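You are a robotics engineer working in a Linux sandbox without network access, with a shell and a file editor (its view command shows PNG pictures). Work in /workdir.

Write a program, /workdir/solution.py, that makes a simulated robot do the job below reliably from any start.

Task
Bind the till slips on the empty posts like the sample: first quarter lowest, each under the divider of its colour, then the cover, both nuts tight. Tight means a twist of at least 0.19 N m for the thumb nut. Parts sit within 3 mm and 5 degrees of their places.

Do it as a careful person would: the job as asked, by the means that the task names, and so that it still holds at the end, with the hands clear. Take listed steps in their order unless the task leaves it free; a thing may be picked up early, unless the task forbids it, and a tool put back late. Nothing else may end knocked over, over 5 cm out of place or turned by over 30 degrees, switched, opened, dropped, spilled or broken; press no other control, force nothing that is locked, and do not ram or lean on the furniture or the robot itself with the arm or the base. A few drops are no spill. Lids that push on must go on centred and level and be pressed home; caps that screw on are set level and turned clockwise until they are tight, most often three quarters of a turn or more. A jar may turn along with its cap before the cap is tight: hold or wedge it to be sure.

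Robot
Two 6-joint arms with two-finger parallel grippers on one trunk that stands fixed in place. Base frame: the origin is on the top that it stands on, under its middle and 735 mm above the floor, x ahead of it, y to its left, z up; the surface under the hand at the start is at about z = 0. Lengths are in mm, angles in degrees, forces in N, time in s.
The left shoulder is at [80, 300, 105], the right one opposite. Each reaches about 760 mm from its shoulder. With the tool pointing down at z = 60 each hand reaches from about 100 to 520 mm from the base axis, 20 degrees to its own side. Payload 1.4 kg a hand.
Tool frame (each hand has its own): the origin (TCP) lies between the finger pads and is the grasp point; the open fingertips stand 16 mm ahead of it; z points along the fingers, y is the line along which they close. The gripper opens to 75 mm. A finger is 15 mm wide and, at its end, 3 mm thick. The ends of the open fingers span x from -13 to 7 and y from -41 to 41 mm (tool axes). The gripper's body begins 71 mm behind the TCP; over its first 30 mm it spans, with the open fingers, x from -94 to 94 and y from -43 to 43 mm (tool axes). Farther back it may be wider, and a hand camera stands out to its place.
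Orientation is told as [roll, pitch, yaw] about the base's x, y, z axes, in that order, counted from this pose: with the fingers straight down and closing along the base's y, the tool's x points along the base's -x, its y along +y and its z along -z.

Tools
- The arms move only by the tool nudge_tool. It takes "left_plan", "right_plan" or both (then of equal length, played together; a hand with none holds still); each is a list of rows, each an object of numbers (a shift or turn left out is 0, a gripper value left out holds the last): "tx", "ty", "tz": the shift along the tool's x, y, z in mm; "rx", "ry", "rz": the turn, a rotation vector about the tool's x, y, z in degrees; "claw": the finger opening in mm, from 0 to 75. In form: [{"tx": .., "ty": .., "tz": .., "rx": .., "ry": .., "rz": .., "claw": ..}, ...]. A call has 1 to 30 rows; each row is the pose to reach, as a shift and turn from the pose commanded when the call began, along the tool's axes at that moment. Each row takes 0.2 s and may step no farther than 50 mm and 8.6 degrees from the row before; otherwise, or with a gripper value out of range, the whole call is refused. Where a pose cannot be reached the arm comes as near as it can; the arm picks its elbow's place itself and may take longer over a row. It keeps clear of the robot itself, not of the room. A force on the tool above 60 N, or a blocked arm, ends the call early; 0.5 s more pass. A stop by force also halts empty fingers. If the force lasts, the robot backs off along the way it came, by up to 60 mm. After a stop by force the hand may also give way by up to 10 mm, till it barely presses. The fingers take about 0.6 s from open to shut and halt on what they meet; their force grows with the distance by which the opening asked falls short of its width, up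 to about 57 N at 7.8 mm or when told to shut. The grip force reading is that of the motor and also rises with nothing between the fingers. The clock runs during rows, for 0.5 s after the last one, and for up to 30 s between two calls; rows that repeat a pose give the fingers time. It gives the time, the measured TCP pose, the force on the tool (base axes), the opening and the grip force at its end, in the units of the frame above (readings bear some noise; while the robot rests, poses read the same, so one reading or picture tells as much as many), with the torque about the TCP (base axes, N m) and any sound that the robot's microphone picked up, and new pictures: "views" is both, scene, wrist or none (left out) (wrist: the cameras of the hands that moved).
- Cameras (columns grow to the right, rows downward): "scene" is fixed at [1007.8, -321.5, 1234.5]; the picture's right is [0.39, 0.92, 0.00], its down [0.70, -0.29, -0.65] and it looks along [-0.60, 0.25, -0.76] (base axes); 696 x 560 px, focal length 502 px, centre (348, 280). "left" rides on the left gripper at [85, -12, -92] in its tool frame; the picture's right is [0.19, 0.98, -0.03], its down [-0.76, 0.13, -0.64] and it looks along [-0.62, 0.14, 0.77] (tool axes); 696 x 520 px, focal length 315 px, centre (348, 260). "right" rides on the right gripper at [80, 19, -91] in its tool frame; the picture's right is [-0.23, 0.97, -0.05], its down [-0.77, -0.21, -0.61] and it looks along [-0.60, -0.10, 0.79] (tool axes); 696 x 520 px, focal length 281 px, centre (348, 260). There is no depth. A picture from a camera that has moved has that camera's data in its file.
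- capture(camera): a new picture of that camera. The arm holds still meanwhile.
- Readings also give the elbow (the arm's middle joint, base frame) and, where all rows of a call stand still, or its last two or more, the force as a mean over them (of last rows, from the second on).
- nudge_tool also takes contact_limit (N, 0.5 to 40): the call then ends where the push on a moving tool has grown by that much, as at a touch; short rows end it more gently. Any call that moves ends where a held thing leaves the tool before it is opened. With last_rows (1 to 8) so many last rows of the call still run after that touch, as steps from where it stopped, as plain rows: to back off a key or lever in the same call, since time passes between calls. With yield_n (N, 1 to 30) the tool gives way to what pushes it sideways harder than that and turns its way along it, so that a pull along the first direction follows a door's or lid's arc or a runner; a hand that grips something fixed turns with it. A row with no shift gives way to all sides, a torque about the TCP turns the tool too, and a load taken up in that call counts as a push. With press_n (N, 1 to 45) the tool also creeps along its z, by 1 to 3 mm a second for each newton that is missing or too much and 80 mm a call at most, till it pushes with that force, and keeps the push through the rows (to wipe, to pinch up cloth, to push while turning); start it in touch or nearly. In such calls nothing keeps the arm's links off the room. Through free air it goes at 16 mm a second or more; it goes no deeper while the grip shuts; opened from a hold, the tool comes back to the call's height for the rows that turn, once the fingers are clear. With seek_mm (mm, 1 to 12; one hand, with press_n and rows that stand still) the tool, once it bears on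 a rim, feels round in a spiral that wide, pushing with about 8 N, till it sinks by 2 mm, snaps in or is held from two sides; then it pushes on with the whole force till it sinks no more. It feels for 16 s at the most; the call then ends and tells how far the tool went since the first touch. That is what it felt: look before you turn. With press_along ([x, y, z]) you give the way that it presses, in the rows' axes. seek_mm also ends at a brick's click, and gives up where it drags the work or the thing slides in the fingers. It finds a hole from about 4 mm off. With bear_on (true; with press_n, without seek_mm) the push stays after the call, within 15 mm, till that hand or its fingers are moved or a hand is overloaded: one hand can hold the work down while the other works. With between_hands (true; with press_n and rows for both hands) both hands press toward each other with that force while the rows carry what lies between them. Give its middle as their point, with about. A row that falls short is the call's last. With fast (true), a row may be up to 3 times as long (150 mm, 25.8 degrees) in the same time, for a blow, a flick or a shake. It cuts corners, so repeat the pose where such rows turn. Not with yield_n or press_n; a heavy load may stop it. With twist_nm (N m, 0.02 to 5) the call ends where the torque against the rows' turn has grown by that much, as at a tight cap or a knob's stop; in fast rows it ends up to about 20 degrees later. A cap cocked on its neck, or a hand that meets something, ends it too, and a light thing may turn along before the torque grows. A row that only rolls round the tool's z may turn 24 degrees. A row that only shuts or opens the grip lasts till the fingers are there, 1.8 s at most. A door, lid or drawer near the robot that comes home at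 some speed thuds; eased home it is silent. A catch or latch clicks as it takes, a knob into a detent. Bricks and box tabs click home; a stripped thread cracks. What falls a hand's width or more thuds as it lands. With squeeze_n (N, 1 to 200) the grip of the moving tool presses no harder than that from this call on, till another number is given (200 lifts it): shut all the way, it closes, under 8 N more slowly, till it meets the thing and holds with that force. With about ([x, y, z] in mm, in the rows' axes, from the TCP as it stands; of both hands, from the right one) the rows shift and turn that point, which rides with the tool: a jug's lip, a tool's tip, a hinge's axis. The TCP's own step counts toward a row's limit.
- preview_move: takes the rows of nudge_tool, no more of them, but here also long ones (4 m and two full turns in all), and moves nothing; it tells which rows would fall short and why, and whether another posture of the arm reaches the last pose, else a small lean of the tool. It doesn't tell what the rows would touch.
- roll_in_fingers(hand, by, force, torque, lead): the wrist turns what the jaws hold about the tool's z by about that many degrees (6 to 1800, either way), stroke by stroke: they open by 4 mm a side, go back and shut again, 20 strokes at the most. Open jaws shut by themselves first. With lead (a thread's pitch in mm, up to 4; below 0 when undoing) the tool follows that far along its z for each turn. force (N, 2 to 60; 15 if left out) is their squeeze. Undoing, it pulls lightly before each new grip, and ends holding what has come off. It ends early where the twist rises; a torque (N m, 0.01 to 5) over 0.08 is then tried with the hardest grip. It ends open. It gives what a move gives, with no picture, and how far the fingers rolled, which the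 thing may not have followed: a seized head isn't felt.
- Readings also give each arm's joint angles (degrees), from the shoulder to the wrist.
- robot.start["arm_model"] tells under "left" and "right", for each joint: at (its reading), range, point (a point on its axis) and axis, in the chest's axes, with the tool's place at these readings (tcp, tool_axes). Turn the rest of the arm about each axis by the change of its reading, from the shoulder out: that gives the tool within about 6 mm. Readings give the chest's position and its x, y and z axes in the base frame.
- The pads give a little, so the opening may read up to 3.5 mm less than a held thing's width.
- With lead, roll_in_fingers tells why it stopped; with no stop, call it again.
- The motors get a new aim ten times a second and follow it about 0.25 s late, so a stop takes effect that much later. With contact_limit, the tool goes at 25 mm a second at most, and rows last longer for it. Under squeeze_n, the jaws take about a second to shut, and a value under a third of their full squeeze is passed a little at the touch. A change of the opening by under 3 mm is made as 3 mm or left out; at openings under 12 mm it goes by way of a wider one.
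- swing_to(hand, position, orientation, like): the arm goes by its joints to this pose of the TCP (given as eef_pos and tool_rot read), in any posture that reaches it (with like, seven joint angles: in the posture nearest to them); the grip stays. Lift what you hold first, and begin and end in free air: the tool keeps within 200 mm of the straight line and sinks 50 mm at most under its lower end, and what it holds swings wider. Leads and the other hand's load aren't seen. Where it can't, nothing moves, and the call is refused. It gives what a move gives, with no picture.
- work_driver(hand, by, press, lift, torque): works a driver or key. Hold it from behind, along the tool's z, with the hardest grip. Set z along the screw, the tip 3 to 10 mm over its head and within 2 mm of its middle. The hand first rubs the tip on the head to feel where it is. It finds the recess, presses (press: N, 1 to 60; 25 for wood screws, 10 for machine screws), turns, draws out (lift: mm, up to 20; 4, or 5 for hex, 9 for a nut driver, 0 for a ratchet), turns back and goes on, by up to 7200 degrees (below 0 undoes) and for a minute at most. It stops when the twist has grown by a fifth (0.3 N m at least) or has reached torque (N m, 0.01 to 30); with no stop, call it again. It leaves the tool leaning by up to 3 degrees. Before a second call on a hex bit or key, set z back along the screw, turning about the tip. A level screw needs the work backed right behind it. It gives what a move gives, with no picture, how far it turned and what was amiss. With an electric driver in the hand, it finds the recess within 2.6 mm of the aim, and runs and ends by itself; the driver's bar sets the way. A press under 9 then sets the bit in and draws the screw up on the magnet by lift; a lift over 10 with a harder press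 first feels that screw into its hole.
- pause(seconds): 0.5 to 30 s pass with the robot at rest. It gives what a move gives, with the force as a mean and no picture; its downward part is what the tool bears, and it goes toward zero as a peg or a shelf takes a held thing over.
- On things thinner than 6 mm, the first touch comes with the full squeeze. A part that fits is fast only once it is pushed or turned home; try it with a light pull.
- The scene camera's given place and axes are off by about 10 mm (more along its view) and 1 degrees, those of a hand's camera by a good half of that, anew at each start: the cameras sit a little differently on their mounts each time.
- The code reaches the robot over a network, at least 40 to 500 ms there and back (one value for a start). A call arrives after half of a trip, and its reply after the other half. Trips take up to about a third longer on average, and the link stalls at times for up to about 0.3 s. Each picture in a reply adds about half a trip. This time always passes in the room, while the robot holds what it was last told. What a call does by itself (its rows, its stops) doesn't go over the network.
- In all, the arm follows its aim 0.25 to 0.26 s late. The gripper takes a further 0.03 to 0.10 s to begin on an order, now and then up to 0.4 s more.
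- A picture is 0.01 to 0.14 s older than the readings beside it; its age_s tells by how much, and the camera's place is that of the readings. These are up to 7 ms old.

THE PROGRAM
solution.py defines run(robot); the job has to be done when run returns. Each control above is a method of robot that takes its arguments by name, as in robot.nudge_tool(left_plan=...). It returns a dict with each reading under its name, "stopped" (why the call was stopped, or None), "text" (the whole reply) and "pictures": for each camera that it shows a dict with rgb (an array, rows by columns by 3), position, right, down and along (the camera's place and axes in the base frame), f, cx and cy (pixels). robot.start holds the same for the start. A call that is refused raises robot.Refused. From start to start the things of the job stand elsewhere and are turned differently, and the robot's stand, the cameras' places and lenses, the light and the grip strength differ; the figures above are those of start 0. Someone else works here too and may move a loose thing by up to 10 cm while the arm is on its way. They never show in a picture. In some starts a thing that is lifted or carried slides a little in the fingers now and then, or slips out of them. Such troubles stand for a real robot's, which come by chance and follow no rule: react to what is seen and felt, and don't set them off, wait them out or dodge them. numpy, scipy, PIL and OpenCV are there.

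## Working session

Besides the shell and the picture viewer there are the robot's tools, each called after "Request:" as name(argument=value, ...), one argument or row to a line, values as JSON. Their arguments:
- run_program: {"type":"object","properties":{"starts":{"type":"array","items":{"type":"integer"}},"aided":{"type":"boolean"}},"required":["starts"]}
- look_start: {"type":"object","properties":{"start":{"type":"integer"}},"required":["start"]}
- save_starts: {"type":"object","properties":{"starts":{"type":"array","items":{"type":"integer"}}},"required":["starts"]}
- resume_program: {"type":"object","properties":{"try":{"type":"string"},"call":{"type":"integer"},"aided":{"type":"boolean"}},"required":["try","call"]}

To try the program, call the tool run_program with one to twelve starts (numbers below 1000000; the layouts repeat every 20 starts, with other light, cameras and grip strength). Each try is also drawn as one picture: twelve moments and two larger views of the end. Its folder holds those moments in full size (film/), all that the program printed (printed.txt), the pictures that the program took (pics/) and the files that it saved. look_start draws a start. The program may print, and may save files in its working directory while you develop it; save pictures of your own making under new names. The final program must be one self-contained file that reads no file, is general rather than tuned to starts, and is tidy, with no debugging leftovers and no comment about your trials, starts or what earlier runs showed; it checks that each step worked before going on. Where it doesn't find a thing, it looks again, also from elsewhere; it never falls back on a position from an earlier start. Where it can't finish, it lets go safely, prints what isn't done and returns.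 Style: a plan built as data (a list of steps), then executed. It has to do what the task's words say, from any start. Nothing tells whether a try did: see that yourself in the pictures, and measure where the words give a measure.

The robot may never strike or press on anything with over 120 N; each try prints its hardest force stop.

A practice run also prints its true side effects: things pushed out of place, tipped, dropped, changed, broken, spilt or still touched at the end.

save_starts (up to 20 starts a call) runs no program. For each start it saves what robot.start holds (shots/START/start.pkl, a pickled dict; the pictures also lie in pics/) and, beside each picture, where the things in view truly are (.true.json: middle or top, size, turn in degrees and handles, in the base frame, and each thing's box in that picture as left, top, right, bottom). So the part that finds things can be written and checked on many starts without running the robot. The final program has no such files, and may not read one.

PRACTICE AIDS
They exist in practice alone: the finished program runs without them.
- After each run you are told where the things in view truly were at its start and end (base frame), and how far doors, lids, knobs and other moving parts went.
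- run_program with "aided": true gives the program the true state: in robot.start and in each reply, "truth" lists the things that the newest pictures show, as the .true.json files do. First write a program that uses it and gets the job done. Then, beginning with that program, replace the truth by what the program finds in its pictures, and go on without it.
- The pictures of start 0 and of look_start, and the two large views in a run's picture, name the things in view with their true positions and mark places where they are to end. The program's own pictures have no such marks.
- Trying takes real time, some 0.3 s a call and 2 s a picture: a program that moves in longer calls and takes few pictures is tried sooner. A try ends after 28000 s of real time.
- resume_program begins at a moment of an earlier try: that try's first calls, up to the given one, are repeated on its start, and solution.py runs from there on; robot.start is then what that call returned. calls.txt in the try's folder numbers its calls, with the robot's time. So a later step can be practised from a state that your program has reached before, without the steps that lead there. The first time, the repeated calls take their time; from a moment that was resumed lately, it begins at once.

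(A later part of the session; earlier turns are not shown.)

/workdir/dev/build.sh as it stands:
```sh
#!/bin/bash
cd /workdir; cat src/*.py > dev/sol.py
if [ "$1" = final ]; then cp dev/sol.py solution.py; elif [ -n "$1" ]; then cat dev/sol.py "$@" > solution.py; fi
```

```bash
cd /workdir && cat src/50_desk.py src/55_planning.py
```

```text
# ---------------------------------------------------------------- what lies where

QUARTERS = ("yellow", "green", "blue", "pink")
SIGN_BOX = np.array([[-70, 32, -70], [70, 112, 50.0]])       # where the sign stands, seen from the sample
POST_BOX = np.array([[-POST_RADIUS, -POST_RADIUS, -POST_HEIGHT], [POST_RADIUS, POST_RADIUS, 0]])
PAD_THICKNESS = 3.6


def overlap(first, second, margin=0.0):
    """Points of the first part's face that lie over or under the second part."""
    points = apply(first.pose, grid(*(np.linspace(low, high, count) for low, high, count in zip(*first.box, (40, 15, 1)))))
    local = apply(inv(second.pose), points)[:, :2]
    return points[((local > second.box[0, :2] - margin) & (local < second.box[1, :2] + margin)).all(1)]


def same_place(first, second):
    between = inv(first) @ second
    return abs(between[0, 3]) < 60 and abs(between[1, 3]) < 20 and abs(between[0, 0]) > 0.95


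class Desk:
    """The parts and the fixed things around them."""

    def __init__(self):
        self.bundles = [Part(f"{colour} bundle", "bundle", colour) for colour in QUARTERS]
        self.dividers = [Part(f"{colour} divider", "divider", colour, TAB_PITCH * (1.5 - k)) for k, colour in enumerate(QUARTERS)]
        self.cover, self.back, self.sample = (Part(kind, kind, "red") for kind in ("cover", "back", "sample"))
        self.nuts = [Part(f"{which} nut", "nut", "brown") for which in ("first", "second")]
        self.parts = [self.sample, self.back, *self.dividers, *self.bundles, self.cover, *self.nuts]
        for part in self.parts:
            part.tint = np.array(TINTS["pale" if part.kind == "bundle" else part.colour][:2])
        self.palette, self.neutral, self.ground = dict(TINTS), {}, None
        self.stack = [self.back]                             # the back and what is on its posts

    def tips(self):
        return self.back.pose @ shift(*((HOLES + [0, 0, POST_HEIGHT]) * self.back.scale).T)

    def top(self):
        return [part for part in self.stack if part.kind != "nut"][-1]

    def seats(self, part):
        """Where the part belongs if it comes next; a nut may be turned any way."""
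        level = self.top().pose @ shift(z=part.size[2])
        if part.kind != "nut":
            return level[None]
        return level @ shift(*HOLES[self.nuts.index(part)] * part.scale) @ turn(z=np.arange(0, 360, 15))

    def lying_on(self, part):
        """The loose parts that lie on this one."""
        return [other for other in self.parts[2:] if other is not part and other not in self.stack
                and np.sum(apply(inv(part.pose), overlap(other, part))[:, 2] > other.size[2] / 2) > 2]

    def solids(self, *but):
        """Pose and box of all that is known to stand on the desk."""
        found = [(part.pose, part.box) for part in self.parts if part.pose is not None and part not in but and not part.held]
        if self.back.pose is not None:
            found += [(tip, POST_BOX * self.back.scale) for tip in self.tips()]
        return found + [(self.sample.pose, SIGN_BOX)] * (self.sample.pose is not None)

    def learn_light(self, shots):
        """Takes each camera's cast from the dark pad, and then the table's tint."""
        light = []
        for hand in HANDS:
            views = [shot.top_view(np.eye(4), (130, -300), 4, (95, 200)) for shot in shots if shot.hand == hand]
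            values = np.vstack([image[quality > 0.3] for image, quality in views])
            level = values.max(1)
            self.neutral[hand] = np.median(tint(values[(level > 35) & (level < 125) & (norm(tint(values), axis=1) < 0.25)]), 0)
            light.append(tint(values[(level > 140) & (level < 253)]) - self.neutral[hand])
        self.palette["table"] = (*np.median(np.vstack(light), 0), 0.03)
        for shot in shots:
            shot.neutral = self.neutral[shot.hand]

    def taken(self, part, frame):
        """Whether another part that looks like this one is known to lie there."""
        others = [other for other in self.parts if other is not part and other.pose is not None and not other.held
                  and not (part in self.stack and other in self.stack)]
        if part.kind == "nut":
            spots = [(other, apply(inv(other.pose), frame[None, :3, 3])[0, :2]) for other in others]
            return any((np.clip(spot, *other.box[:, :2]) == spot).all() for other, spot in spots
                       if other.kind == "nut" or other.name == "yellow divider")
        return any(same_place(other.pose, frame) for other in others
                   if other.kind != "nut" and (norm(other.tint - part.tint) < 0.45 or part.kind == "bundle" and other is self.cover))

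    def matches(self, part, colours, shots, count, growth=0.01):
        """Good fits of the part at the most promising free places of a colour map, the best first."""
        starts = islice((start for start in colours.candidates(part) if not self.taken(part, start)), count)
        found = [locate(part, start, shots, self.solids(part), growth) for start in starts]
        return sorted([match for match in found if match.score > 0.1 and match.share() > 0.45
                       and match.suits(part) and not self.taken(part, match.pose)], key=lambda match: -match.score)

    def identify(self, shots):
        """Finds all the parts in pictures of the whole desk."""
        self.learn_light(shots)
        high = TopView(shots, self.palette, DESK, 56, [])
        self.settle(self.sample, [match for match in self.matches(self.sample, high, shots, 4, 4) if match.pose[2, 3] > 38])
        low, scales = TopView(shots, self.palette, DESK, 9, self.solids()), []
        for part in self.dividers[2::-1]:
            scales.append(self.settle(part, self.matches(part, low, shots, 2, 4)).scale)
            for other in self.parts:
                other.scale = float(np.median(scales))
        self.settle(self.back, [match for match in self.matches(self.back, low, shots, 3)
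                                if label_contrast(self.back, match.pose, shots, self.solids()) < 0.5])
        self.settle(self.cover, self.matches(self.cover, low, shots, 3))
        self.name_pale_plates(low, shots)
        for nut in self.nuts:
            self.settle(nut, [match for match in self.matches(nut, low, shots, 15) if match.pose[2, 3] < 38])
        scale = np.median([self.refit(part, shots, 2).scale for part in self.bundles + self.dividers])
        for part in self.parts:
            part.scale = float(scale)
            part.pose = self.refit(part, shots).pose
        self.ground = low

    def level(self):
        """Moves the base frame so that the pad, on which most things stand, is level at height 0. Gives that change."""
        feet = np.vstack([apply(part.pose, grid(part.box[:, 0] / 2 * (part.kind == "bundle"), [0], part.box[:1, 2]))
                          for part in [self.sample, self.back] * 2 + self.bundles + self.nuts])
        tilts = turn(*grid(*[np.arange(-2.5, 2.5, 0.04)] * 2).T)
        heights = apply(tilts, feet)[..., 2]
        pad = heights[:, :8].mean(1)
        best = np.argmax(np.sum(1 / (1 + ((heights - pad[:, None]) / 0.8) ** 2), 1))
        change = shift(z=-pad[best]) @ tilts[best]
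        for part in self.parts:
            part.pose = change @ part.pose if LEANS[part.kind] > 1 else upright(change @ part.pose)
        return change

    def map_ground(self):
        """Notes where the pad lies, where rests stand or may be hidden on it, and where there surely is desk."""
        def hull(cells):
            return cv2.fillConvexPoly(np.zeros_like(bare), cv2.convexHull(np.int32(cells[:, ::-1])), 1)

        ground = self.ground
        bare = np.float32(ground.of("pad") > 0.5)
        bare[:22] = 0                                        # the arms' base plates are as dark as the pad
        padded = np.float32(ndimage.binary_fill_holes(cv2.morphologyEx(bare, cv2.MORPH_CLOSE, disc(25))))
        for part in self.parts:
            corners = apply(part.pose, grid(*(part.box + [[-6, -6, 0], [6, 6, 0]]).T))
            if corners[:, 2].max() < part.size[2] + 3:
                bare = np.maximum(bare, hull(ground.cells(corners)))
        among = hull(ground.cells(np.array([part.pose for part in self.parts] + [*map(arm_foot, HANDS)])[:, :3, 3])) > 0
        wood = ndimage.binary_erosion(ground.of("table", "cream", "pink") > 0.6, disc(10))
        wood = among | ndimage.binary_propagation(wood & (ndimage.distance_transform_edt(~among) < 50), mask=wood)
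        rough = cv2.morphologyEx(padded * (1 - bare), cv2.MORPH_OPEN, disc(1))
        ground.layers.update(padded=padded, rough=rough, desk=hull(np.argwhere(wood)))

    @staticmethod
    def settle(part, matches):
        if not matches:
            raise Trouble(f"the {part.name} is not to be seen")
        part.pose = matches[0].pose
        return matches[0]

    def name_pale_plates(self, colours, shots):
        """Tells the four bundles and the pink divider apart by how their tints and their print differ."""
        parts, plates = self.bundles + self.dividers[3:], []
        found = self.matches(parts[0], colours, shots, 8) + self.matches(parts[4], colours, shots, 2)
        for match in sorted(found, key=lambda match: -match.score):
            spots = apply(match.pose, grid([-55, -45, -35, 35, 45, 55], [-15, -5, 5], [0]) * match.scale)
            bare = colours.at(colours.of("pale", "pink", "cream", "table"), spots) + 1e-6
            if not any(same_place(match.pose, frame) for frame, _ in plates):
                plates.append((match.pose, np.r_[match.tint, np.average(colours.at(colours.of("print"), spots), weights=bare)]))
        if len(plates) < 5:
            raise Trouble("not all the bundles and dividers are to be seen")
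        usual = np.array([(*SLIP_TINTS[colour], 1) for colour in QUARTERS] + [(*TINTS["pink"][:2], 0)])
        order = min(permutations(plates[:5]), key=lambda row: np.var(([looks for _, looks in row] - usual) * [1, 1, 0.3], 0).sum())
        for part, (frame, looks) in zip(parts, order):
            part.pose, part.tint = frame, looks[:2]
        self.palette["pink"] = (*parts[4].tint, TINTS["pink"][2])

    def refit(self, part, shots, growth=0.01):
        views, lean = best_shots(shots, part.pose, part.size / 2), LEANS[part.kind] / 2
        return fit(part, part.pose, views, self.solids(part), (4, 4, 3, lean, lean, 3, growth), (4, 2, 1.5, 1))

    def confirm(self, part, shots):
        """Corrects the part's pose from close pictures. Tells whether it is still about where it was."""
        lean = LEANS[part.kind] / 4 if part not in self.stack else 0.01
        match = fit(part, part.pose, shots, self.solids(part), (5, 5, 1.5, lean, lean, 4, 0.01), (6, 4, 3, 2, 1.5, 1))
        note("confirm", part, match, shots, self)   #DEV
        if match.firm(part):
            self.move(part, match.pose)
        return match.firm(part)

    def gap_under(self, nut, shots):
        """How high a nut stands above its seat; infinite if it is not seen on its post."""
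        seat = self.seats(nut)[0]
        match = fit(nut, shift(z=THREAD / 2) @ seat, shots, self.solids(nut), (1.5, 1.5, 3, 0.01, 0.01, 0.01, 0.01), (4, 3, 2, 1.5, 1))
        note("gap", nut, match, shots, self, seat)   #DEV
        return (match.pose - seat)[2, 3] if match.firm(nut) and norm((match.pose - seat)[:2, 3]) < 3 else np.inf

    def find_again(self, part, shots):
        """Searches pictures for a part that has moved. Tells whether it was found."""
        height = part.pose[2, 3] if part in self.stack else 9
        colours = TopView(shots, self.palette, DESK, height, [(self.sample.pose, box) for box in (self.sample.box, SIGN_BOX)])
        found = [match for match in self.matches(part, colours, shots, 12 if part.kind == "nut" else 4) if match.firm(part)]
        found.sort(key=lambda match: norm(match.tint - part.tint) * (part.kind != "nut"))
        if found:
            note("found", part, found[0], shots, self)   #DEV
            self.move(part, found[0].pose)
        return bool(found)

    def move(self, part, frame):
        """Notes a part's new pose; what is on the posts moves as one."""
        if part not in self.stack:
            part.pose = frame
            return
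        change = upright(frame) @ inv(part.pose)
        for plate in self.stack:
            plate.pose = change @ plate.pose


# ---------------------------------------------------------------- choosing grips, resting places and routes

BITES = {"bundle": 7.0, "divider": 2.0, "cover": 2.0, "nut": 9.0}      # how far the fingertips have to get down a part's side
FINGER_PLAY = 5.0                                            # between an open finger and the part
CRUISE = 85.0                                                # hands and loads travel above this height
SHOVE = 45.0                                                 # how far a part is pushed that cannot be gripped where it lies
PRESSES = (14.0, 24.0, 32.0)                                 # newtons on a nut, so that the file does not turn with it
MAST = (np.eye(4), np.array([[-45, -45, 0], [45, 45, 900.0]]))
FOOT_BOX = np.array([[-60, -60, 0], [60, 60, 45.0]])
NEAREST = 160.0                                              # a tool stays this far from its own arm's foot
PARKED_BOX = np.array([[-90, -112, 0], [50, 112, 450.0]])    # a parked arm with its base plate


def clearance(balls, solids):
    """The smallest gap between balls and solids; these reach down to the desk."""
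    gaps = np.full(balls.shape[:-2], 99.0)
    for frame, box in solids:
        local = apply(inv(frame), balls[..., :3])
        outside = np.maximum(np.maximum(box[0] - [0, 0, 200] - local, local - box[1]), 0)
        gaps = np.minimum(gaps, (norm(outside, axis=-1) - balls[..., 3]).min(-1))
    return gaps


def part_balls(part):
    spans = [np.linspace(low + 4, high - 4, int((high - low) / 14) + 1) for low, high in part.box.T[:2]]
    return grid(*spans, [-part.size[2] / 2], [7])


def laden_balls(arm, joints):
    load = [balls_at(tool_pose(arm.hand, arm.errors, joints) @ inv(arm.grip), part_balls(arm.load))] if arm.load else []
    return np.concatenate([arm.balls(joints, arm.opening)] + load, -2)


def wide_of(part):
    return part.size[1] + 2 * FINGER_PLAY


def grip_on(part, yaw, offset, lean, roll):
    """The tool's pose on a part: turned, moved along it, leaning about the closing line and rolled sideways."""
    dip = 6 * np.abs(np.sin(np.radians(lean))) + part.size[1] / 2 * np.abs(np.radians(roll))
    return (turn(z=yaw) @ shift(offset * part.scale, 0, dip - BITES[part.kind]) @ turn(x=roll) @ turn(y=lean)
            @ TOOL_DOWN @ shift(z=-FINGERTIP))


def grips_on(part):
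    yaws, offsets = (np.arange(0, 360, 15), [0]) if part.kind == "nut" else ([0, 180], np.arange(-64, 65, 16))
    return grip_on(part, *grid(yaws, offsets, np.arange(-42, 43, 7), [-6, -3, 0, 3, 6] if part.size[2] > 6 else [0]).T)


def awkwardness(grips):
    """0 for an upright grip in the middle. Leaning toward the camera costs most, as it flattens the view."""
    roll, lean = np.degrees(np.arcsin([grips[..., 2, 1], grips[..., 2, 0]]))
    offset = norm(apply(grips, [[0, 0, FINGERTIP]])[..., 0, :2], axis=-1)
    return (offset / 45) ** 2 + (lean / np.where(lean < 0, 20, 28)) ** 2 + (roll / 2.5) ** 2


def cheapest(options, complaint):
    cost, *choice = min(options, key=lambda option: option[0])
    if np.isinf(cost):
        raise Trouble(complaint)
    return choice


@dataclass
class Leg:
    """One hand takes the part in this grip to a place: its goal, or a resting place for the next grip."""
    arm: Arm
    grip: np.ndarray
    place: np.ndarray
    last: bool
    cost: float


class Planner:
    def __init__(self, desk, arms):
        self.desk, self.arms = desk, arms

    def obstacles(self, arm, *but):
        arms = [(arm_foot(other.hand), FOOT_BOX if other is arm else PARKED_BOX) for other in self.arms]
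        return self.desk.solids(*but) + [MAST] + arms

    def gaps(self, arm, joints):
        return clearance(laden_balls(arm, joints), self.obstacles(arm))

    def viewpoints(self, arm, tools):
        """For those of the tool poses that can be reached: joint readings above them, just clear of the posts."""
        for joints in arm.joints_for(tools):
            if joint_room(joints) > 1:
                column = arm.column(joints)
                heights = (laden_balls(arm, column) @ [0, 0, 1, -1]).min(-1)
                yield from column[(heights > self.desk.tips()[0, 2, 3]) & (self.gaps(arm, column) > 8)][:1]

    def route(self, arm, goal):
        """Joint readings up from where the arm is, across at the lowest level that is clear, and down to the goal."""
        def lowest(joints):
            return (laden_balls(arm, joints) @ [0, 0, 1, -1]).min(-1)

        columns = [arm.column(joints) for joints in (inverse(arm.hand, arm.aim), goal)]
        bulge = np.outer(np.sin(np.linspace(0, np.pi, 40)), np.arange(6) == 0)
        for margin, swerve, level in grid([12, 0], [0, 25], CRUISE + np.arange(0, 120, 20)):
            up, down = (column[:1 + np.sum(np.maximum.accumulate(lowest(column)) < level)] for column in columns)
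            across = np.linspace(up[-1], down[-1], 40) - swerve * bulge
            if lowest(across).min() > CRUISE - 5 and self.gaps(arm, across).min() > margin:
                return np.vstack([up, across, down[::-1]])
        raise Trouble(f"the {arm.hand} arm finds no free way")

    def pose_costs(self, arm, part, tools):
        """Small where the hand, open for the part or else shut, has room and the joints are far from their ends."""
        joints = arm.joints_for(tools)
        room = np.minimum(joint_room(joints), (norm((tools - arm_foot(arm.hand))[..., :2, 3], axis=-1) - NEAREST) / 4)
        costs, obstacles = np.full(room.shape, np.inf), self.obstacles(arm, part, *self.desk.stack[1:])
        gaps = clearance(arm.balls(joints[room > 2], wide_of(part) if part else 0), obstacles)
        costs[room > 2] = np.where(gaps > 0, 4 / room[room > 2] + 3 / (1 + gaps ** 2 / 4), np.inf)
        return costs

    def pick_costs(self, arm, part, grips):
        tools = part.pose @ grips
        tips = apply(tools, grid([-8, 0, 8], np.outer([-1, 1], part.size[1] / 2 + np.array([5, 9])).ravel(), [FINGERTIP]))
        rough = self.desk.ground.at(self.desk.ground.of("rough"), tips).mean(-1)
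        return self.pose_costs(arm, part, tools) + awkwardness(grips) * (1 if part.size[2] > 6 else 1.5) + 3 * rough

    def goal_costs(self, arm, part, grips, goals):
        """For each grip and goal: how well the part can be lowered there from above the posts."""
        over = shift(z=self.desk.tips()[0, 2, 3] + part.size[2] + 8 - goals[:, 2, 3]) @ goals
        raised = shift(z=2) @ goals
        costs = sum(self.pose_costs(arm, part, frames @ grips[:, None]) for frames in (raised, over)) / 2
        return costs + awkwardness(grips)[:, None] * (40 if part.kind == "nut" else 3)

    def resting_places(self, part):
        """Poses on free, even ground, and how much speaks against each."""
        ground, outline = self.desk.ground, part_balls(part)
        x, y, yaw = grid(*(np.arange(low, high, 18) for low, high in DESK.T), np.arange(0, 360, 15)).T
        places = shift(x, y, part.size[2]) @ turn(z=yaw)
        places = places[ground.at(ground.of("desk"), apply(places, grid(*part.box.T))).min(-1) > 0.5]
        gaps = clearance(balls_at(places, outline), self.obstacles(None, part))
        places, gaps = places[gaps > 10], gaps[gaps > 10]
        rough, padded = (ground.at(layer, apply(places, outline[:, :3]))
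                         for layer in (cv2.dilate(ground.of("rough"), disc(7)), ground.of("padded")))
        costs = 8 * rough.max(-1) + 20 * rough.mean(-1) + np.ptp(padded, axis=-1) + 100 / gaps ** 2
        costs += (160 / norm(places[:, :2, 3], axis=1)) ** 6
        places[:, 2, 3] -= PAD_THICKNESS * (1 - padded.max(-1))
        return places, costs

    def leg(self, part, aside=False):
        """The first leg of the part's best way to its seat, or None if no hand gets at it. A held part keeps its grip."""
        grips, goals, legs, picks = grips_on(part), self.desk.seats(part), [], []
        for arm in [arm for arm in self.arms if arm.load is part] or self.arms:
            own = arm.grip[None] if arm.load else grips
            costs = np.zeros(1) if arm.load else self.pick_costs(arm, part, grips)
            own, costs = own[np.isfinite(costs)], costs[np.isfinite(costs)]
            for side in (own[:, 1, 1] >= 0, own[:, 1, 1] < 0):
                picks += [(arm, own[side][k], costs[side][k]) for k in np.argsort(costs[side])[:2]]
            if len(own) and not aside:
                totals = costs[:, None] + self.goal_costs(arm, part, own, goals)
                k, goal = np.unravel_index(totals.argmin(), totals.shape)
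                legs.append(Leg(arm, own[k], goals[goal], True, totals.min()))
        if picks and min([leg.cost for leg in legs], default=np.inf) > min(cost for _, _, cost in picks) + 4:
            legs += self.legs_to_rest(part, grips, goals, picks)
        return min([leg for leg in legs if np.isfinite(leg.cost)], key=lambda leg: leg.cost, default=None)

    def legs_to_rest(self, part, grips, goals, picks):
        """For each way to pick the part up, the resting place from which it best gets on."""
        places, costs = self.resting_places(part)
        onward = 30 + norm((places - goals[0])[:, :2, 3], axis=1) / 20
        grips = grips[awkwardness(grips) < (0.01 if part.kind == "nut" else 1.5)][::6 if part.kind == "nut" else 1]
        for arm in self.arms:
            finish = self.goal_costs(arm, part, grips, goals).min(1) + awkwardness(grips)
            for side in (grips[:, 1, 1] >= 0, grips[:, 1, 1] < 0):
                if np.isfinite(finish[side].min()):
                    grip = grips[side][finish[side].argmin()]
                    onward = np.minimum(onward, finish[side].min() + self.pose_costs(arm, part, places @ grip))
        for arm, grip, cost in picks:
            totals = 3 + cost + costs + onward + self.pose_costs(arm, part, places @ grip)
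            if len(totals):
                yield Leg(arm, grip, places[totals.argmin()], False, totals.min())

    def shove(self, part):
        """An arm, and the poses between which its shut fingers push a part to where it is easier to grip."""
        options, grips = [], grips_on(part)
        yaws, leans = grid(np.arange(0, 360, 15), np.arange(-49, 50, 7)).T
        for side in turn(z=np.arange(0, 360, 45 if part.kind == "nut" else 90)):
            edge = upright(part.pose) @ side @ shift(apply(inv(side), grid(*part.box.T))[:, 0].max())
            starts, ends = (edge @ shift(out) @ grip_on(part, yaws, 0, leans, 0) for out in (22, 10 - SHOVE))
            place = edge @ shift(-SHOVE) @ inv(edge) @ part.pose
            onward = min(min((self.pose_costs(arm, part, place @ grips) + awkwardness(grips)).min(),
                             30 + abs(norm((place - arm_foot(arm.hand))[:2, 3]) - 350) / 4) for arm in self.arms)
            onward += 15 * (clearance(balls_at(place, part_balls(part)), self.obstacles(None, part)) < 0)
            for arm in self.arms:
                totals = onward + self.pose_costs(arm, None, starts) + np.abs(leans) / 10
                totals[joint_room(arm.joints_for(ends)) < 2] = np.inf
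                options.append((totals.min(), arm, starts[totals.argmin()], ends[totals.argmin()]))
        return cheapest(options, f"no hand can get at the {part.name}")

    def stroke(self, nut):
        """An arm, and the grips 2 degrees apart through which it best turns a nut clockwise on its post."""
        options = []
        for arm, lean in product(self.arms, np.arange(-21, 22, 7)):
            grips = shift(z=2) @ grip_on(nut, -np.arange(0, 570, 2), 0, lean, 0)
            tools = self.desk.seats(nut)[0] @ grips
            costs = self.pose_costs(arm, nut, tools)
            costs[joint_room(pressing(np.nan_to_num(arm.joints_for(tools)), PRESSES[-1])) < 0] = np.inf
            for count in (105, 89, 69, 49, 33, 17):
                totals = np.lib.stride_tricks.sliding_window_view(costs, count).mean(1) + 150 / count + abs(lean) / 5
                options.append((totals.min(), arm, grips[totals.argmin():][:count]))
        return cheapest(options, f"no hand can turn the {nut.name}")
```

```bash
cd /workdir; cat dev/x0.py; cat dev/x7.py; cat dev/resume.sh dev/lg.sh dev/ed.py
```

```text
import pickle,os,hashlib,time,traceback,copy,builtins
np.set_printoptions(precision=1,suppress=True,linewidth=200,floatmode='fixed')
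LOG=[];G=dict(calls=0,truth={},fails=0)
def say(*a):
    with open('log.txt','a') as f: builtins.print(*a,file=f)
def print(*a): say('#',*a,f"(call {G['calls']})");G['fails']+=1;G['last']=' '.join(map(str,a))
def sh(s): return dict(s.__dict__,rgb=cv2.imencode('.png',s.rgb)[1],clear=np.packbits(s.clear))
def note(tag,part,x,*a):
    if isinstance(x,Match):
        sides=np.abs(part.outline()[:,4])>.7;d=a[1]
        say(f"{len(LOG):3d} {tag} {part.name}",six_of(inv(a[2] if len(a)>2 else part.pose)@x.pose),f"sh {x.share(sides):.2f} {x.share(~sides):.2f} n {x.seen.sum():.0f} dt {norm(x.tint-part.tint):.2f}",'' if x.firm(part) else 'NO')
        LOG.append(0);pickle.dump(dict(tag=tag,part=dict(part.__dict__),match=x.__dict__,shots=[sh(s) for s in a[0]],parts=[dict(p.__dict__) for p in d.parts],stack=[p.name for p in d.stack],palette=d.palette),open(f'n{len(LOG)-1:03d}.pkl','wb'))
    elif isinstance(x,Leg): say(f"    leg {part.name} {x.arm.hand} off {apply(x.grip,[[0,0,16]])[0,0]:.0f} lean {np.degrees(np.arcsin(x.grip[2,0])):.0f} roll {np.degrees(np.arcsin(x.grip[2,1])):.0f} last {x.last} cost {x.cost:.1f} at",part.pose[:3,3],f"call {G['calls']}")
    else: say(f"    {tag} short {a[0]:.1f} at",six_of(inv(a[1])@x.tool)[:3],*[v[:3] for v in a[2:]],'F',x.reply[x.hand+'_ft_force'])
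def save(job,f):
    d=job.desk;pickle.dump(([{k:v for k,v in a.__dict__.items() if k in('errors','mount','aim','aim_unsure','drift')} for a in job.arms],[p.__dict__ for p in d.parts],d.palette,d.neutral,[p.name for p in d.stack],G['survey']),open(f,'wb'))
def restore(job,f):
    d=job.desk;arms,parts,d.palette,d.neutral,st,G['survey']=pickle.load(open(f,'rb'));g,views=pickle.load(open(G['survey'],'rb'))
    for p,v in zip(d.parts+job.arms,parts+arms): p.__dict__.update(v)
    d.ground=TopView.__new__(TopView);d.ground.__dict__=g;d.stack=[p for n in st for p in d.parts if p.name==n]
    for h,q,v in views:
        s=Shot.__new__(Shot);s.__dict__=v;s.rgb=cv2.imdecode(v['rgb'],1);s.clear=np.unpackbits(v['clear'])[:s.rgb[...,0].size].reshape(s.rgb.shape[:2])>0;job.views.append((job.arms[HANDS.index(h)],q,s))
def remark(a,n):
    G['calls']+=1
    odd=[l for l in a.reply['text'].split('\n') if l and not l.startswith(('time_s','left_','right_','chest ')) and 'joints allow' not in l and '.png' not in l and 'mean' not in l[:40] and 'torque grew' not in l]
    miss=six_of(inv(a.aim)@forward(a.hand,a.joints))
    if odd or (norm(miss[:3])>9 and not (a.load and a.load.threaded)): say('    !',a.hand,a.reply['time_s'],'call',G['calls'],n,miss,a.joints,a.opening,' | '.join(odd)[:400])
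    if a.reply.get('truth'): G['truth'][G['calls']]=a.reply['truth']
def verdict(robot):
    r=robot.nudge_tool(left_plan=[{}],views='scene');T=r.get('truth');out=f"t={r['time_s']:.0f} troubles {G['fails']-1}"
    if not T: return out
    by={x['name']:x for x in T};b=by['file back'];F=shift(*b['centre'])@turn(z=b['yaw']);bad=[];z=-99
    for n in [f'{c} {k}' for c in QUARTERS for k in('slip bundle','divider')]+['file cover']:
        if n not in by: bad.append(n+'?');continue
        x,y,h=apply(inv(F),[by[n]['centre']])[0];x-=6.5*('divider' in n)
        if np.hypot(x,y)>3 or abs((by[n]['yaw']-b['yaw']+180)%360-180)>4 or not(z==-99 or 1<h-z<8): bad.append(n)
        z=h
    N=[apply(inv(F),[x['centre']])[0]-[0,0,z] for x in T if x['name']=='thumb nut']
    return out+f" bad {bad} nuts {np.round(N).astype(int).tolist()}"
_carry=carry_out
def carry_out(job,step):
    if step.title=='find the parts':
        try: return _carry(job,step)
        finally:
            G['survey']=os.path.abspath('survey.pkl');pickle.dump((job.desk.ground and job.desk.ground.__dict__,[(a.hand,q,sh(s)) for a,q,s in job.views]),open('survey.pkl','wb'))
            for p in job.desk.parts:
                if p.pose is not None: say('   ',p.name,p.pose[:3,3],yaw_of(p.pose).round(),tilt_of(p.pose).round(1),round(p.scale,3))
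    if step.title.startswith(SKIP): return True
    say('##',step.title,'call',G['calls']);save(job,f"state{G['calls']}.pkl");return _carry(job,step)
_run=run
def run(robot):
    if robot.start.get('truth'): G['truth'][0]=robot.start['truth']
    try:
        if RESUME:
            folder,call,title=RESUME;G['calls']=call+1
            robot.start.update(robot.nudge_tool(left_plan=[{}],right_plan=[{}],views='wrist'))
            job=Job(robot);restore(job,f'/workdir/runs/{folder}/state{call}.pkl');plan=make_plan(job)
            ok=all(carry_out(job,s) for s in plan[[s.title for s in plan].index(title):]);print('done' if ok else 'not done')
        else: _run(robot)
    except Exception: say(traceback.format_exc());G['last']='CRASH '+traceback.format_exc()[-200:]
    v=G['last'][:60+150*('CRASH' in G['last'])]+' | '+verdict(robot);say('VERDICT',v);builtins.print(v);pickle.dump(G['truth'],open('truth.pkl','wb'))
RESUME=None;SKIP=()
START=int(os.getcwd().split('start')[-1]) if 'start' in os.getcwd() else -1
if START not in (101,104): SKIP=('run the','tighten')
if START==102:
    _verdict=verdict;_plan=make_plan
    def make_plan(job): G['job']=job;return _plan(job)
    def verdict(robot):
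        v=_verdict(robot);job=G['job'];a=job.arms[0];d=job.desk
        T=d.back.pose@shift(z=40)@grip_on(d.bundles[0],np.array([0,180]),0,0,0);T=T[joint_room(a.joints_for(T)).argmax()]
        job.hover(a,T,40);a.claw(75);a.lower(T);a.claw(0);s=np.sign(a.joints[5]);a.line(shift(-50,-50)@T@turn(z=40*s),5);a.claw(75);a.rise(60);job.withdraw();return v
#!/bin/bash
# usage: resume.sh folder call  (call must be one of the '##' lines in log.txt)
cd /workdir; t=$(grep -E "^## .* call $2$" runs/$1/log.txt | sed -E 's/^## (.*) call.*/\1/')
echo "RESUME=('$1',$2,'$t')" > dev/xr.py; cat dev/xr.py; dev/build.sh dev/x0.py dev/xr.py "${@:3}"
#!/bin/bash
# lg.sh glob [context-before] [max lines]
for f in /workdir/runs/$1/log.txt; do echo "== $f"; grep -B${2:-3} -E "^# |Traceback|Error|^    !" $f | cut -c1-${4:-170} | head -${3:-40}; done
g,c,a,v,d,p,j=['/workdir/src/'+n+'.py' for n in '10_geometry 20_calibration 30_arm 40_vision 50_desk 55_planning 60_job'.split()]
def sub(f,x,y,n=1):
    s=open(f).read();assert s.count(x)>=1,(f,x);assert n!=1 or s.count(x)==1,('many',x);open(f,'w').write(s.replace(x,y))
def between(f,x,y,new):
    s=open(f).read();i=s.index(x);k=s.index(y,i+1) if y else len(s);open(f,'w').write(s[:i]+new+s[k:])
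```

View /workdir/start0/pics/000_scene.png

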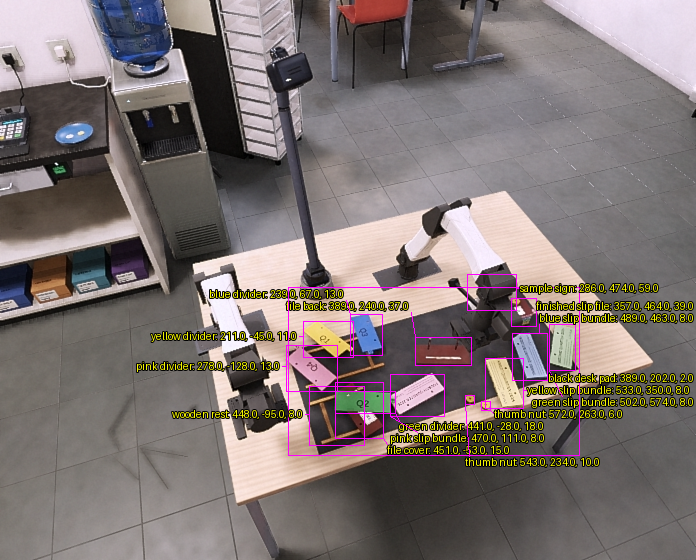

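```bash
cd /workdir && for s in 101 104; do echo == $s; grep -E "stroke|^## (run|tighten)|gap|confirm cover" runs/025_start$s/log.txt | cut -c1-150 | awk '/^## run/{n=0} {print}' | grep -v "stroke 14.0 0.15 .* False" | tail -60; done
```

```text
== 101
 49 confirm cover [-2.5 -0.9  0.9  0.3 -0.2  0.1] sh 0.90 1.00 n 86 dt 0.30 
 54 confirm cover [ 0.6 -0.4  0.5  0.0  0.0  0.5] sh 0.88 1.00 n 66 dt 0.23 
 59 confirm cover [-1.1  0.0 -0.8 -0.0  0.0 -0.3] sh 0.92 0.83 n 78 dt 0.28 
 60 confirm cover [1.1 0.7 0.8 0.0 0.0 0.0] sh 0.89 1.00 n 43 dt 0.24 
 61 gap first nut [-0.2  0.1  3.8  0.0 -0.0 -0.0] sh 0.94 0.92 n 28 dt 0.43 
## run the first nut down call 326
 62 confirm cover [ 1.3 -0.7 -0.5 -0.0  0.0  0.1] sh 0.84 1.00 n 38 dt 0.25 
 63 gap first nut [1.2 0.3 4.1 0.0 0.0 0.0] sh 1.00 1.00 n 28 dt 0.35 
    stroke 14.0 0.15 55 True [-0.03, 0.07, -0.03] [2.1, -0.8, -0.5] [ 0.4 -0.1  9.6] 19.9 call 400
 64 confirm cover [ 0.3  0.0 -1.0 -0.0 -0.0  2.2] sh 0.65 0.32 n 100 dt 0.26 NO
 66 confirm cover [ 0.4 -1.1 -0.3 -0.0 -0.0 -0.2] sh 0.79 0.31 n 102 dt 0.26 NO
 68 confirm cover [-0.0 -0.7  0.1  0.0 -0.0  0.1] sh 0.78 0.28 n 99 dt 0.26 NO
 70 gap first nut [ 0.7 -0.1  1.8 -0.0 -0.0  0.0] sh 0.47 0.67 n 56 dt 0.41 
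## tighten the first nut call 452
    stroke 24.0 0.3 41 False [0.03, 0.17, 0.18] [-0.7, 0.3, 23.4] [-0.8  1.4 10.2] 19.9 call 460
 71 confirm cover [ 1.2 -1.5 -0.0  0.0 -0.0 -0.6] sh 0.80 1.00 n 43 dt 0.24 
 72 gap first nut [ 1.0 -0.0 -0.4  0.0  0.0  0.0] sh 0.88 1.00 n 28 dt 0.35 
    stroke 24.0 0.3 41 False [-0.03, 0.0, 0.22] [-2.0, 0.7, 23.0] [0.5 0.8 7.9] 19.9 call 470
 73 confirm cover [-0.8 -0.9 -0.2  0.0 -0.0 -0.7] sh 0.83 0.93 n 44 dt 0.23 
 74 gap first nut [ 1.6  0.2 -1.3  0.0  0.0  0.0] sh 0.94 1.00 n 28 dt 0.36 
    stroke 24.0 0.3 36 True [-0.22, 0.06, 0.02] [-0.8, 0.5, -1.3] [-0.0 -0.6  9.8] 19.9 call 480
 75 confirm cover [-0.8 -1.6 -0.1  0.0 -0.0  0.1] sh 0.83 0.92 n 43 dt 0.24 
 76 gap first nut [ 1.4  0.2 -0.9  0.0  0.0  0.0] sh 1.00 1.00 n 28 dt 0.34 
    stroke 24.0 0.3 10 True [-0.23, 0.02, -0.02] [0.7, 0.0, 0.4] [ 0.9 -1.1  9.5] 19.9 call 491
 77 confirm cover [-1.4 -0.3  0.3  0.0 -0.0  0.9] sh 0.81 0.92 n 45 dt 0.25 
 78 gap first nut [ 1.4  0.3 -0.9  0.0  0.0  0.0] sh 0.94 1.00 n 28 dt 0.38 
 83 confirm cover [-0.4 -0.8 -0.3 -0.0  0.0  0.0] sh 0.61 0.90 n 100 dt 0.28 
 84 confirm cover [ 0.0  0.5 -0.1 -0.0 -0.0  0.3] sh 0.74 1.00 n 49 dt 0.23 
 85 gap second nut [ 1.0 -0.6  4.1  0.0  0.0  0.0] sh 1.00 1.00 n 28 dt 0.37 
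## run the second nut down call 518
 86 confirm cover [ 0.6  0.1 -0.1  0.0 -0.0  0.0] sh 1.00 1.00 n 38 dt 0.25 
 87 gap second nut [ 1.2  0.3  4.5 -0.0  0.0  0.0] sh 0.94 1.00 n 28 dt 0.40 
    stroke 14.0 0.15 88 True [0.05, 0.02, -0.11] [0.4, 0.6, -0.4] [0.0 1.4 6.9] 19.9 call 592
 88 confirm cover [-1.2 -1.2  0.2  0.0 -0.0 -1.1] sh 0.87 0.70 n 87 dt 0.25 
 89 gap second nut [ 0.7  0.2  0.9  0.0 -0.0  0.0] sh 0.81 0.79 n 56 dt 0.41 
## tighten the second nut call 597
    stroke 24.0 0.3 42 False [0.06, 0.04, 0.22] [-1.4, 0.1, 22.2] [0.2 2.6 7.9] 19.9 call 605
 90 confirm cover [ 0.4 -0.2 -0.3  0.0 -0.0 -1.7] sh 0.97 1.00 n 41 dt 0.21 
 91 gap second nut [0.9 0.1 0.1 0.0 0.0 0.0] sh 0.94 1.00 n 28 dt 0.37 
    stroke 24.0 0.3 25 True [-0.09, -0.02, -0.01] [1.0, 0.7, -0.7] [ 0.1 -0.7  9.5] 19.9 call 615
 92 confirm cover [-0.5 -0.7 -0.2  0.0 -0.0  0.5] sh 1.00 1.00 n 38 dt 0.27 
 93 gap second nut [ 1.0  0.1 -0.2  0.0  0.0  0.0] sh 1.00 1.00 n 28 dt 0.37 
    stroke 24.0 0.3 30 True [-0.06, 0.02, -0.01] [1.1, -0.6, -0.1] [-0.9 -0.3 10.0] 19.9 call 626
 94 confirm cover [ 0.2  0.5  0.1  0.0  0.0 -0.4] sh 1.00 1.00 n 38 dt 0.23 
 95 gap second nut [0.5 0.1 0.7 0.0 0.0 0.0] sh 1.00 0.75 n 28 dt 0.36 
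    stroke 24.0 0.3 1 True [-0.1, -0.07, -0.04] [-0.9, -0.1, -0.7] [ 0.9 -0.1 10.8] 19.9 call 637
 96 confirm cover [-1.3 -1.3 -0.3  0.0  0.0  0.4] sh 0.97 1.00 n 39 dt 0.23 
 97 gap second nut [ 1.2  0.3 -0.4  0.0  0.0  0.0] sh 1.00 1.00 n 28 dt 0.38 
== 104
 56 confirm cover [-3.1 -0.1  0.2  0.5  0.2 -0.1] sh 0.88 0.88 n 86 dt 0.06 
 58 confirm cover [0.6 1.5 5.6 0.3 4.4 0.2] sh 0.90 0.96 n 86 dt 0.07 
 63 confirm cover [ 0.6  0.3  0.8  0.0  0.0 -0.0] sh 0.87 0.93 n 66 dt 0.06 
 68 confirm cover [ 0.4  0.3 -0.7 -0.0  0.0  0.3] sh 0.51 0.95 n 107 dt 0.06 
 69 confirm cover [ 0.1  1.1  0.3  0.0  0.0 -0.3] sh 0.81 1.00 n 61 dt 0.08 
 70 gap first nut [ 0.5 -0.4  4.7 -0.0  0.0 -0.0] sh 1.00 1.00 n 28 dt 0.26 
## run the first nut down call 374
 71 confirm cover [ 0.3 -1.1 -0.3 -0.0  0.0  0.3] sh 0.50 0.92 n 42 dt 0.04 
 72 gap first nut [ 0.2 -0.7  4.5  0.0  0.0 -0.0] sh 1.00 0.92 n 28 dt 0.37 
    stroke 14.0 0.15 65 True [0.2, 0.02, -0.08] [4.4, -0.9, 2.3] [ 0.7 -0.8  6.9] 22.6 call 436
 73 confirm cover [-2.0  2.2  0.6  0.0  0.0  2.0] sh 0.66 0.90 n 93 dt 0.03 
 74 gap first nut [ 0.7 -0.3  0.7  0.0  0.0  0.0] sh 0.53 0.92 n 56 dt 0.45 
## tighten the first nut call 441
    stroke 24.0 0.3 42 False [-0.09, 0.29, 0.24] [3.5, 1.0, 24.7] [-0.4  0.9  8.1] 22.3 call 449
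 75 confirm cover [-0.4 -0.8 -0.5 -0.0  0.0  0.6] sh 0.61 0.92 n 44 dt 0.03 
 76 gap first nut [ 1.1  0.1 -0.3  0.0  0.0  0.0] sh 0.88 1.00 n 28 dt 0.37 
    stroke 24.0 0.3 42 False [0.14, 0.03, 0.22] [-1.9, 0.2, 21.9] [-1.5  0.1  9.3] 22.6 call 459
 77 confirm cover [ 0.0 -0.1  0.4 -0.0  0.0 -0.5] sh 0.45 1.00 n 44 dt 0.03 
 78 gap first nut [ 0.8 -0.4  0.1  0.0  0.0  0.0] sh 1.00 1.00 n 28 dt 0.37 
    stroke 24.0 0.3 26 True [-0.05, -0.21, 0.09] [1.0, -0.8, 0.2] [-0.5 -1.9 12.9] 22.6 call 469
 79 confirm cover [-1.2  0.4 -0.3 -0.0  0.0  1.3] sh 0.59 1.00 n 45 dt 0.04 
 80 gap first nut [ 1.2 -0.1 -0.8  0.0  0.0  0.0] sh 1.00 1.00 n 28 dt 0.42 
    stroke 24.0 0.3 1 True [-0.02, -0.27, 0.11] [-0.8, 0.5, -0.2] [-0.8 -0.4 11.9] 22.7 call 480
 81 confirm cover [-0.9  2.0  0.3 -0.0  0.0 -0.0] sh 0.44 1.00 n 49 dt 0.05 
 82 gap first nut [ 0.9 -0.9 -0.5  0.0  0.0  0.0] sh 0.94 1.00 n 28 dt 0.39 
 87 confirm cover [-1.4 -0.6 -1.0  0.0 -0.0  0.3] sh 0.75 1.00 n 87 dt 0.04 
 88 confirm cover [ 0.0  0.5 -0.5 -0.0 -0.0 -0.4] sh 0.75 1.00 n 38 dt 0.05 
 89 gap second nut [ 1.4  0.6  4.8  0.0  0.0 -0.0] sh 0.81 0.92 n 28 dt 0.52 
## run the second nut down call 506
 90 confirm cover [ 1.6 -1.3  0.6  0.0  0.0  0.0] sh 0.68 0.92 n 50 dt 0.03 
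 91 gap second nut [ 1.0  0.2  3.8  0.0  0.0 -0.0] sh 0.94 0.83 n 28 dt 0.38 
    stroke 14.0 0.15 88 True [0.08, -0.13, -0.06] [-0.1, -0.6, 0.1] [-1.5 -0.4  7.3] 22.1 call 568
 92 confirm cover [-1.3  1.0  0.5  0.0 -0.0  0.2] sh 0.45 0.57 n 90 dt 0.04 
 93 gap second nut [ 0.7 -0.0  0.7 -0.0  0.0  0.0] sh 0.59 0.92 n 56 dt 0.42 
## tighten the second nut call 573
    stroke 24.0 0.3 42 False [0.19, 0.15, 0.14] [-0.6, -0.9, 22.3] [-1.2  0.6 11.0] 22.1 call 581
 94 confirm cover [ 0.1 -1.8 -0.6 -0.0  0.0 -0.1] sh 0.64 1.00 n 52 dt 0.03 
 95 gap second nut [ 0.6  0.9  0.9  0.0 -0.0  0.0] sh 0.94 1.00 n 28 dt 0.39 
    stroke 24.0 0.3 42 False [0.15, 0.27, 0.18] [-0.2, 0.1, 22.1] [-1.0  0.2  8.8] 22.6 call 591
 96 confirm cover [-0.2  0.4 -0.2 -0.0  0.0 -0.4] sh 0.68 1.00 n 51 dt 0.04 
 97 gap second nut [0.9 0.8 0.6 0.0 0.0 0.0] sh 1.00 1.00 n 28 dt 0.37 
    stroke 24.0 0.3 38 True [-0.01, -0.05, -0.02] [0.3, -0.7, 0.0] [-0.7 -0.4 11.7] 22.6 call 601
 98 confirm cover [-0.3  1.0  0.2 -0.0  0.0  0.9] sh 0.60 1.00 n 54 dt 0.04 
 99 gap second nut [ 1.0  0.5  0.3  0.0 -0.0  0.0] sh 1.00 1.00 n 28 dt 0.37 
    stroke 24.0 0.3 18 True [0.0, -0.32, 0.01] [-1.3, -0.4, 0.5] [-1.2 -0.2 10.5] 22.0 call 612
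100 confirm cover [-0.3  0.3 -0.1 -0.0  0.0 -0.0] sh 0.71 1.00 n 52 dt 0.03 
101 gap second nut [ 1.3  0.2 -0.4  0.0  0.0  0.0] sh 1.00 1.00 n 28 dt 0.38 
    stroke 24.0 0.3 30 True [-0.09, -0.23, 0.02] [-1.9, 0.5, 0.8] [-0.4  0.2 10.8] 22.7 call 623
102 confirm cover [-0.1 -0.4 -0.4 -0.0  0.0 -0.0] sh 0.68 1.00 n 51 dt 0.03 
103 gap second nut [1.2 0.5 0.0 0.0 0.0 0.0] sh 1.00 1.00 n 28 dt 0.37 
    stroke 24.0 0.3 1 True [0.07, -0.21, 0.04] [-1.5, -0.6, 0.9] [-1.3 -0.7 10.7] 22.7 call 634
104 confirm cover [-0.2  0.3  0.2 -0.0  0.0  0.2] sh 0.68 1.00 n 51 dt 0.04 
105 gap second nut [ 1.1  0.4 -0.0  0.0 -0.0  0.0] sh 0.88 1.00 n 28 dt 0.38 
```

```bash
cd /workdir && ls runs | tail -30 | tr '\n' ' '; ls runs/025_start104 | grep -v "^n[0-9]" | tr '\n' ' '; head -5 runs/025_start104/calls.txt | cut -c1-300; tail -30 runs/025_start104/calls.txt | cut -c1-200; du -sh runs; df -h . | tail -1
```

```text
006_start109 006_start110 006_start111 007_start112 007_start113 007_start114 007_start115 007_start116 007_start117 007_start118 007_start119 017_start0 018_start0 019_start0 020_start0 021_start0 022_start0 023_start0 024_start100 024_start101 024_start102 024_start103 025_start101 025_start102 025_start103 025_start104 025_start105 025_start106 025_start107 025_start108 calls.txt film film.png log.txt pics printed.txt solution.py state118.pkl state155.pkl state179.pkl state207.pkl state249.pkl state291.pkl state313.pkl state352.pkl state374.pkl state441.pkl state483.pkl state50.pkl state506.pkl state573.pkl state637.pkl state94.pkl survey.pkl truth.pkl 1 2.6 s nudge_tool
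2 3.7 s nudge_tool
3 6.4 s nudge_tool
4 9.4 s nudge_tool
5 12.1 s nudge_tool
610 1407.0 s nudge_tool
611 1408.9 s nudge_tool
612 1414.0 s nudge_tool
613 1415.2 s nudge_tool
614 1416.6 s nudge_tool
615 1417.7 s nudge_tool
616 1418.8 s nudge_tool
617 1421.5 s nudge_tool
618 1422.4 s nudge_tool
619 1425.1 s nudge_tool
620 1426.6 s nudge_tool
621 1427.6 s nudge_tool
622 1429.5 s nudge_tool
623 1436.2 s nudge_tool
624 1437.3 s nudge_tool
625 1439.0 s nudge_tool
626 1440.1 s nudge_tool
627 1441.2 s nudge_tool
628 1443.9 s nudge_tool
629 1444.8 s nudge_tool
630 1447.5 s nudge_tool
631 1449.0 s nudge_tool
632 1450.1 s nudge_tool
633 1451.9 s nudge_tool
634 1453.1 s nudge_tool
635 1454.2 s nudge_tool
636 1455.3 s nudge_tool
637 1456.4 s nudge_tool
638 1459.0 s nudge_tool
639 1459.9 s nudge_tool
2.5G	runs
/dev/vda        252G  5.0G   77G   7% /
```

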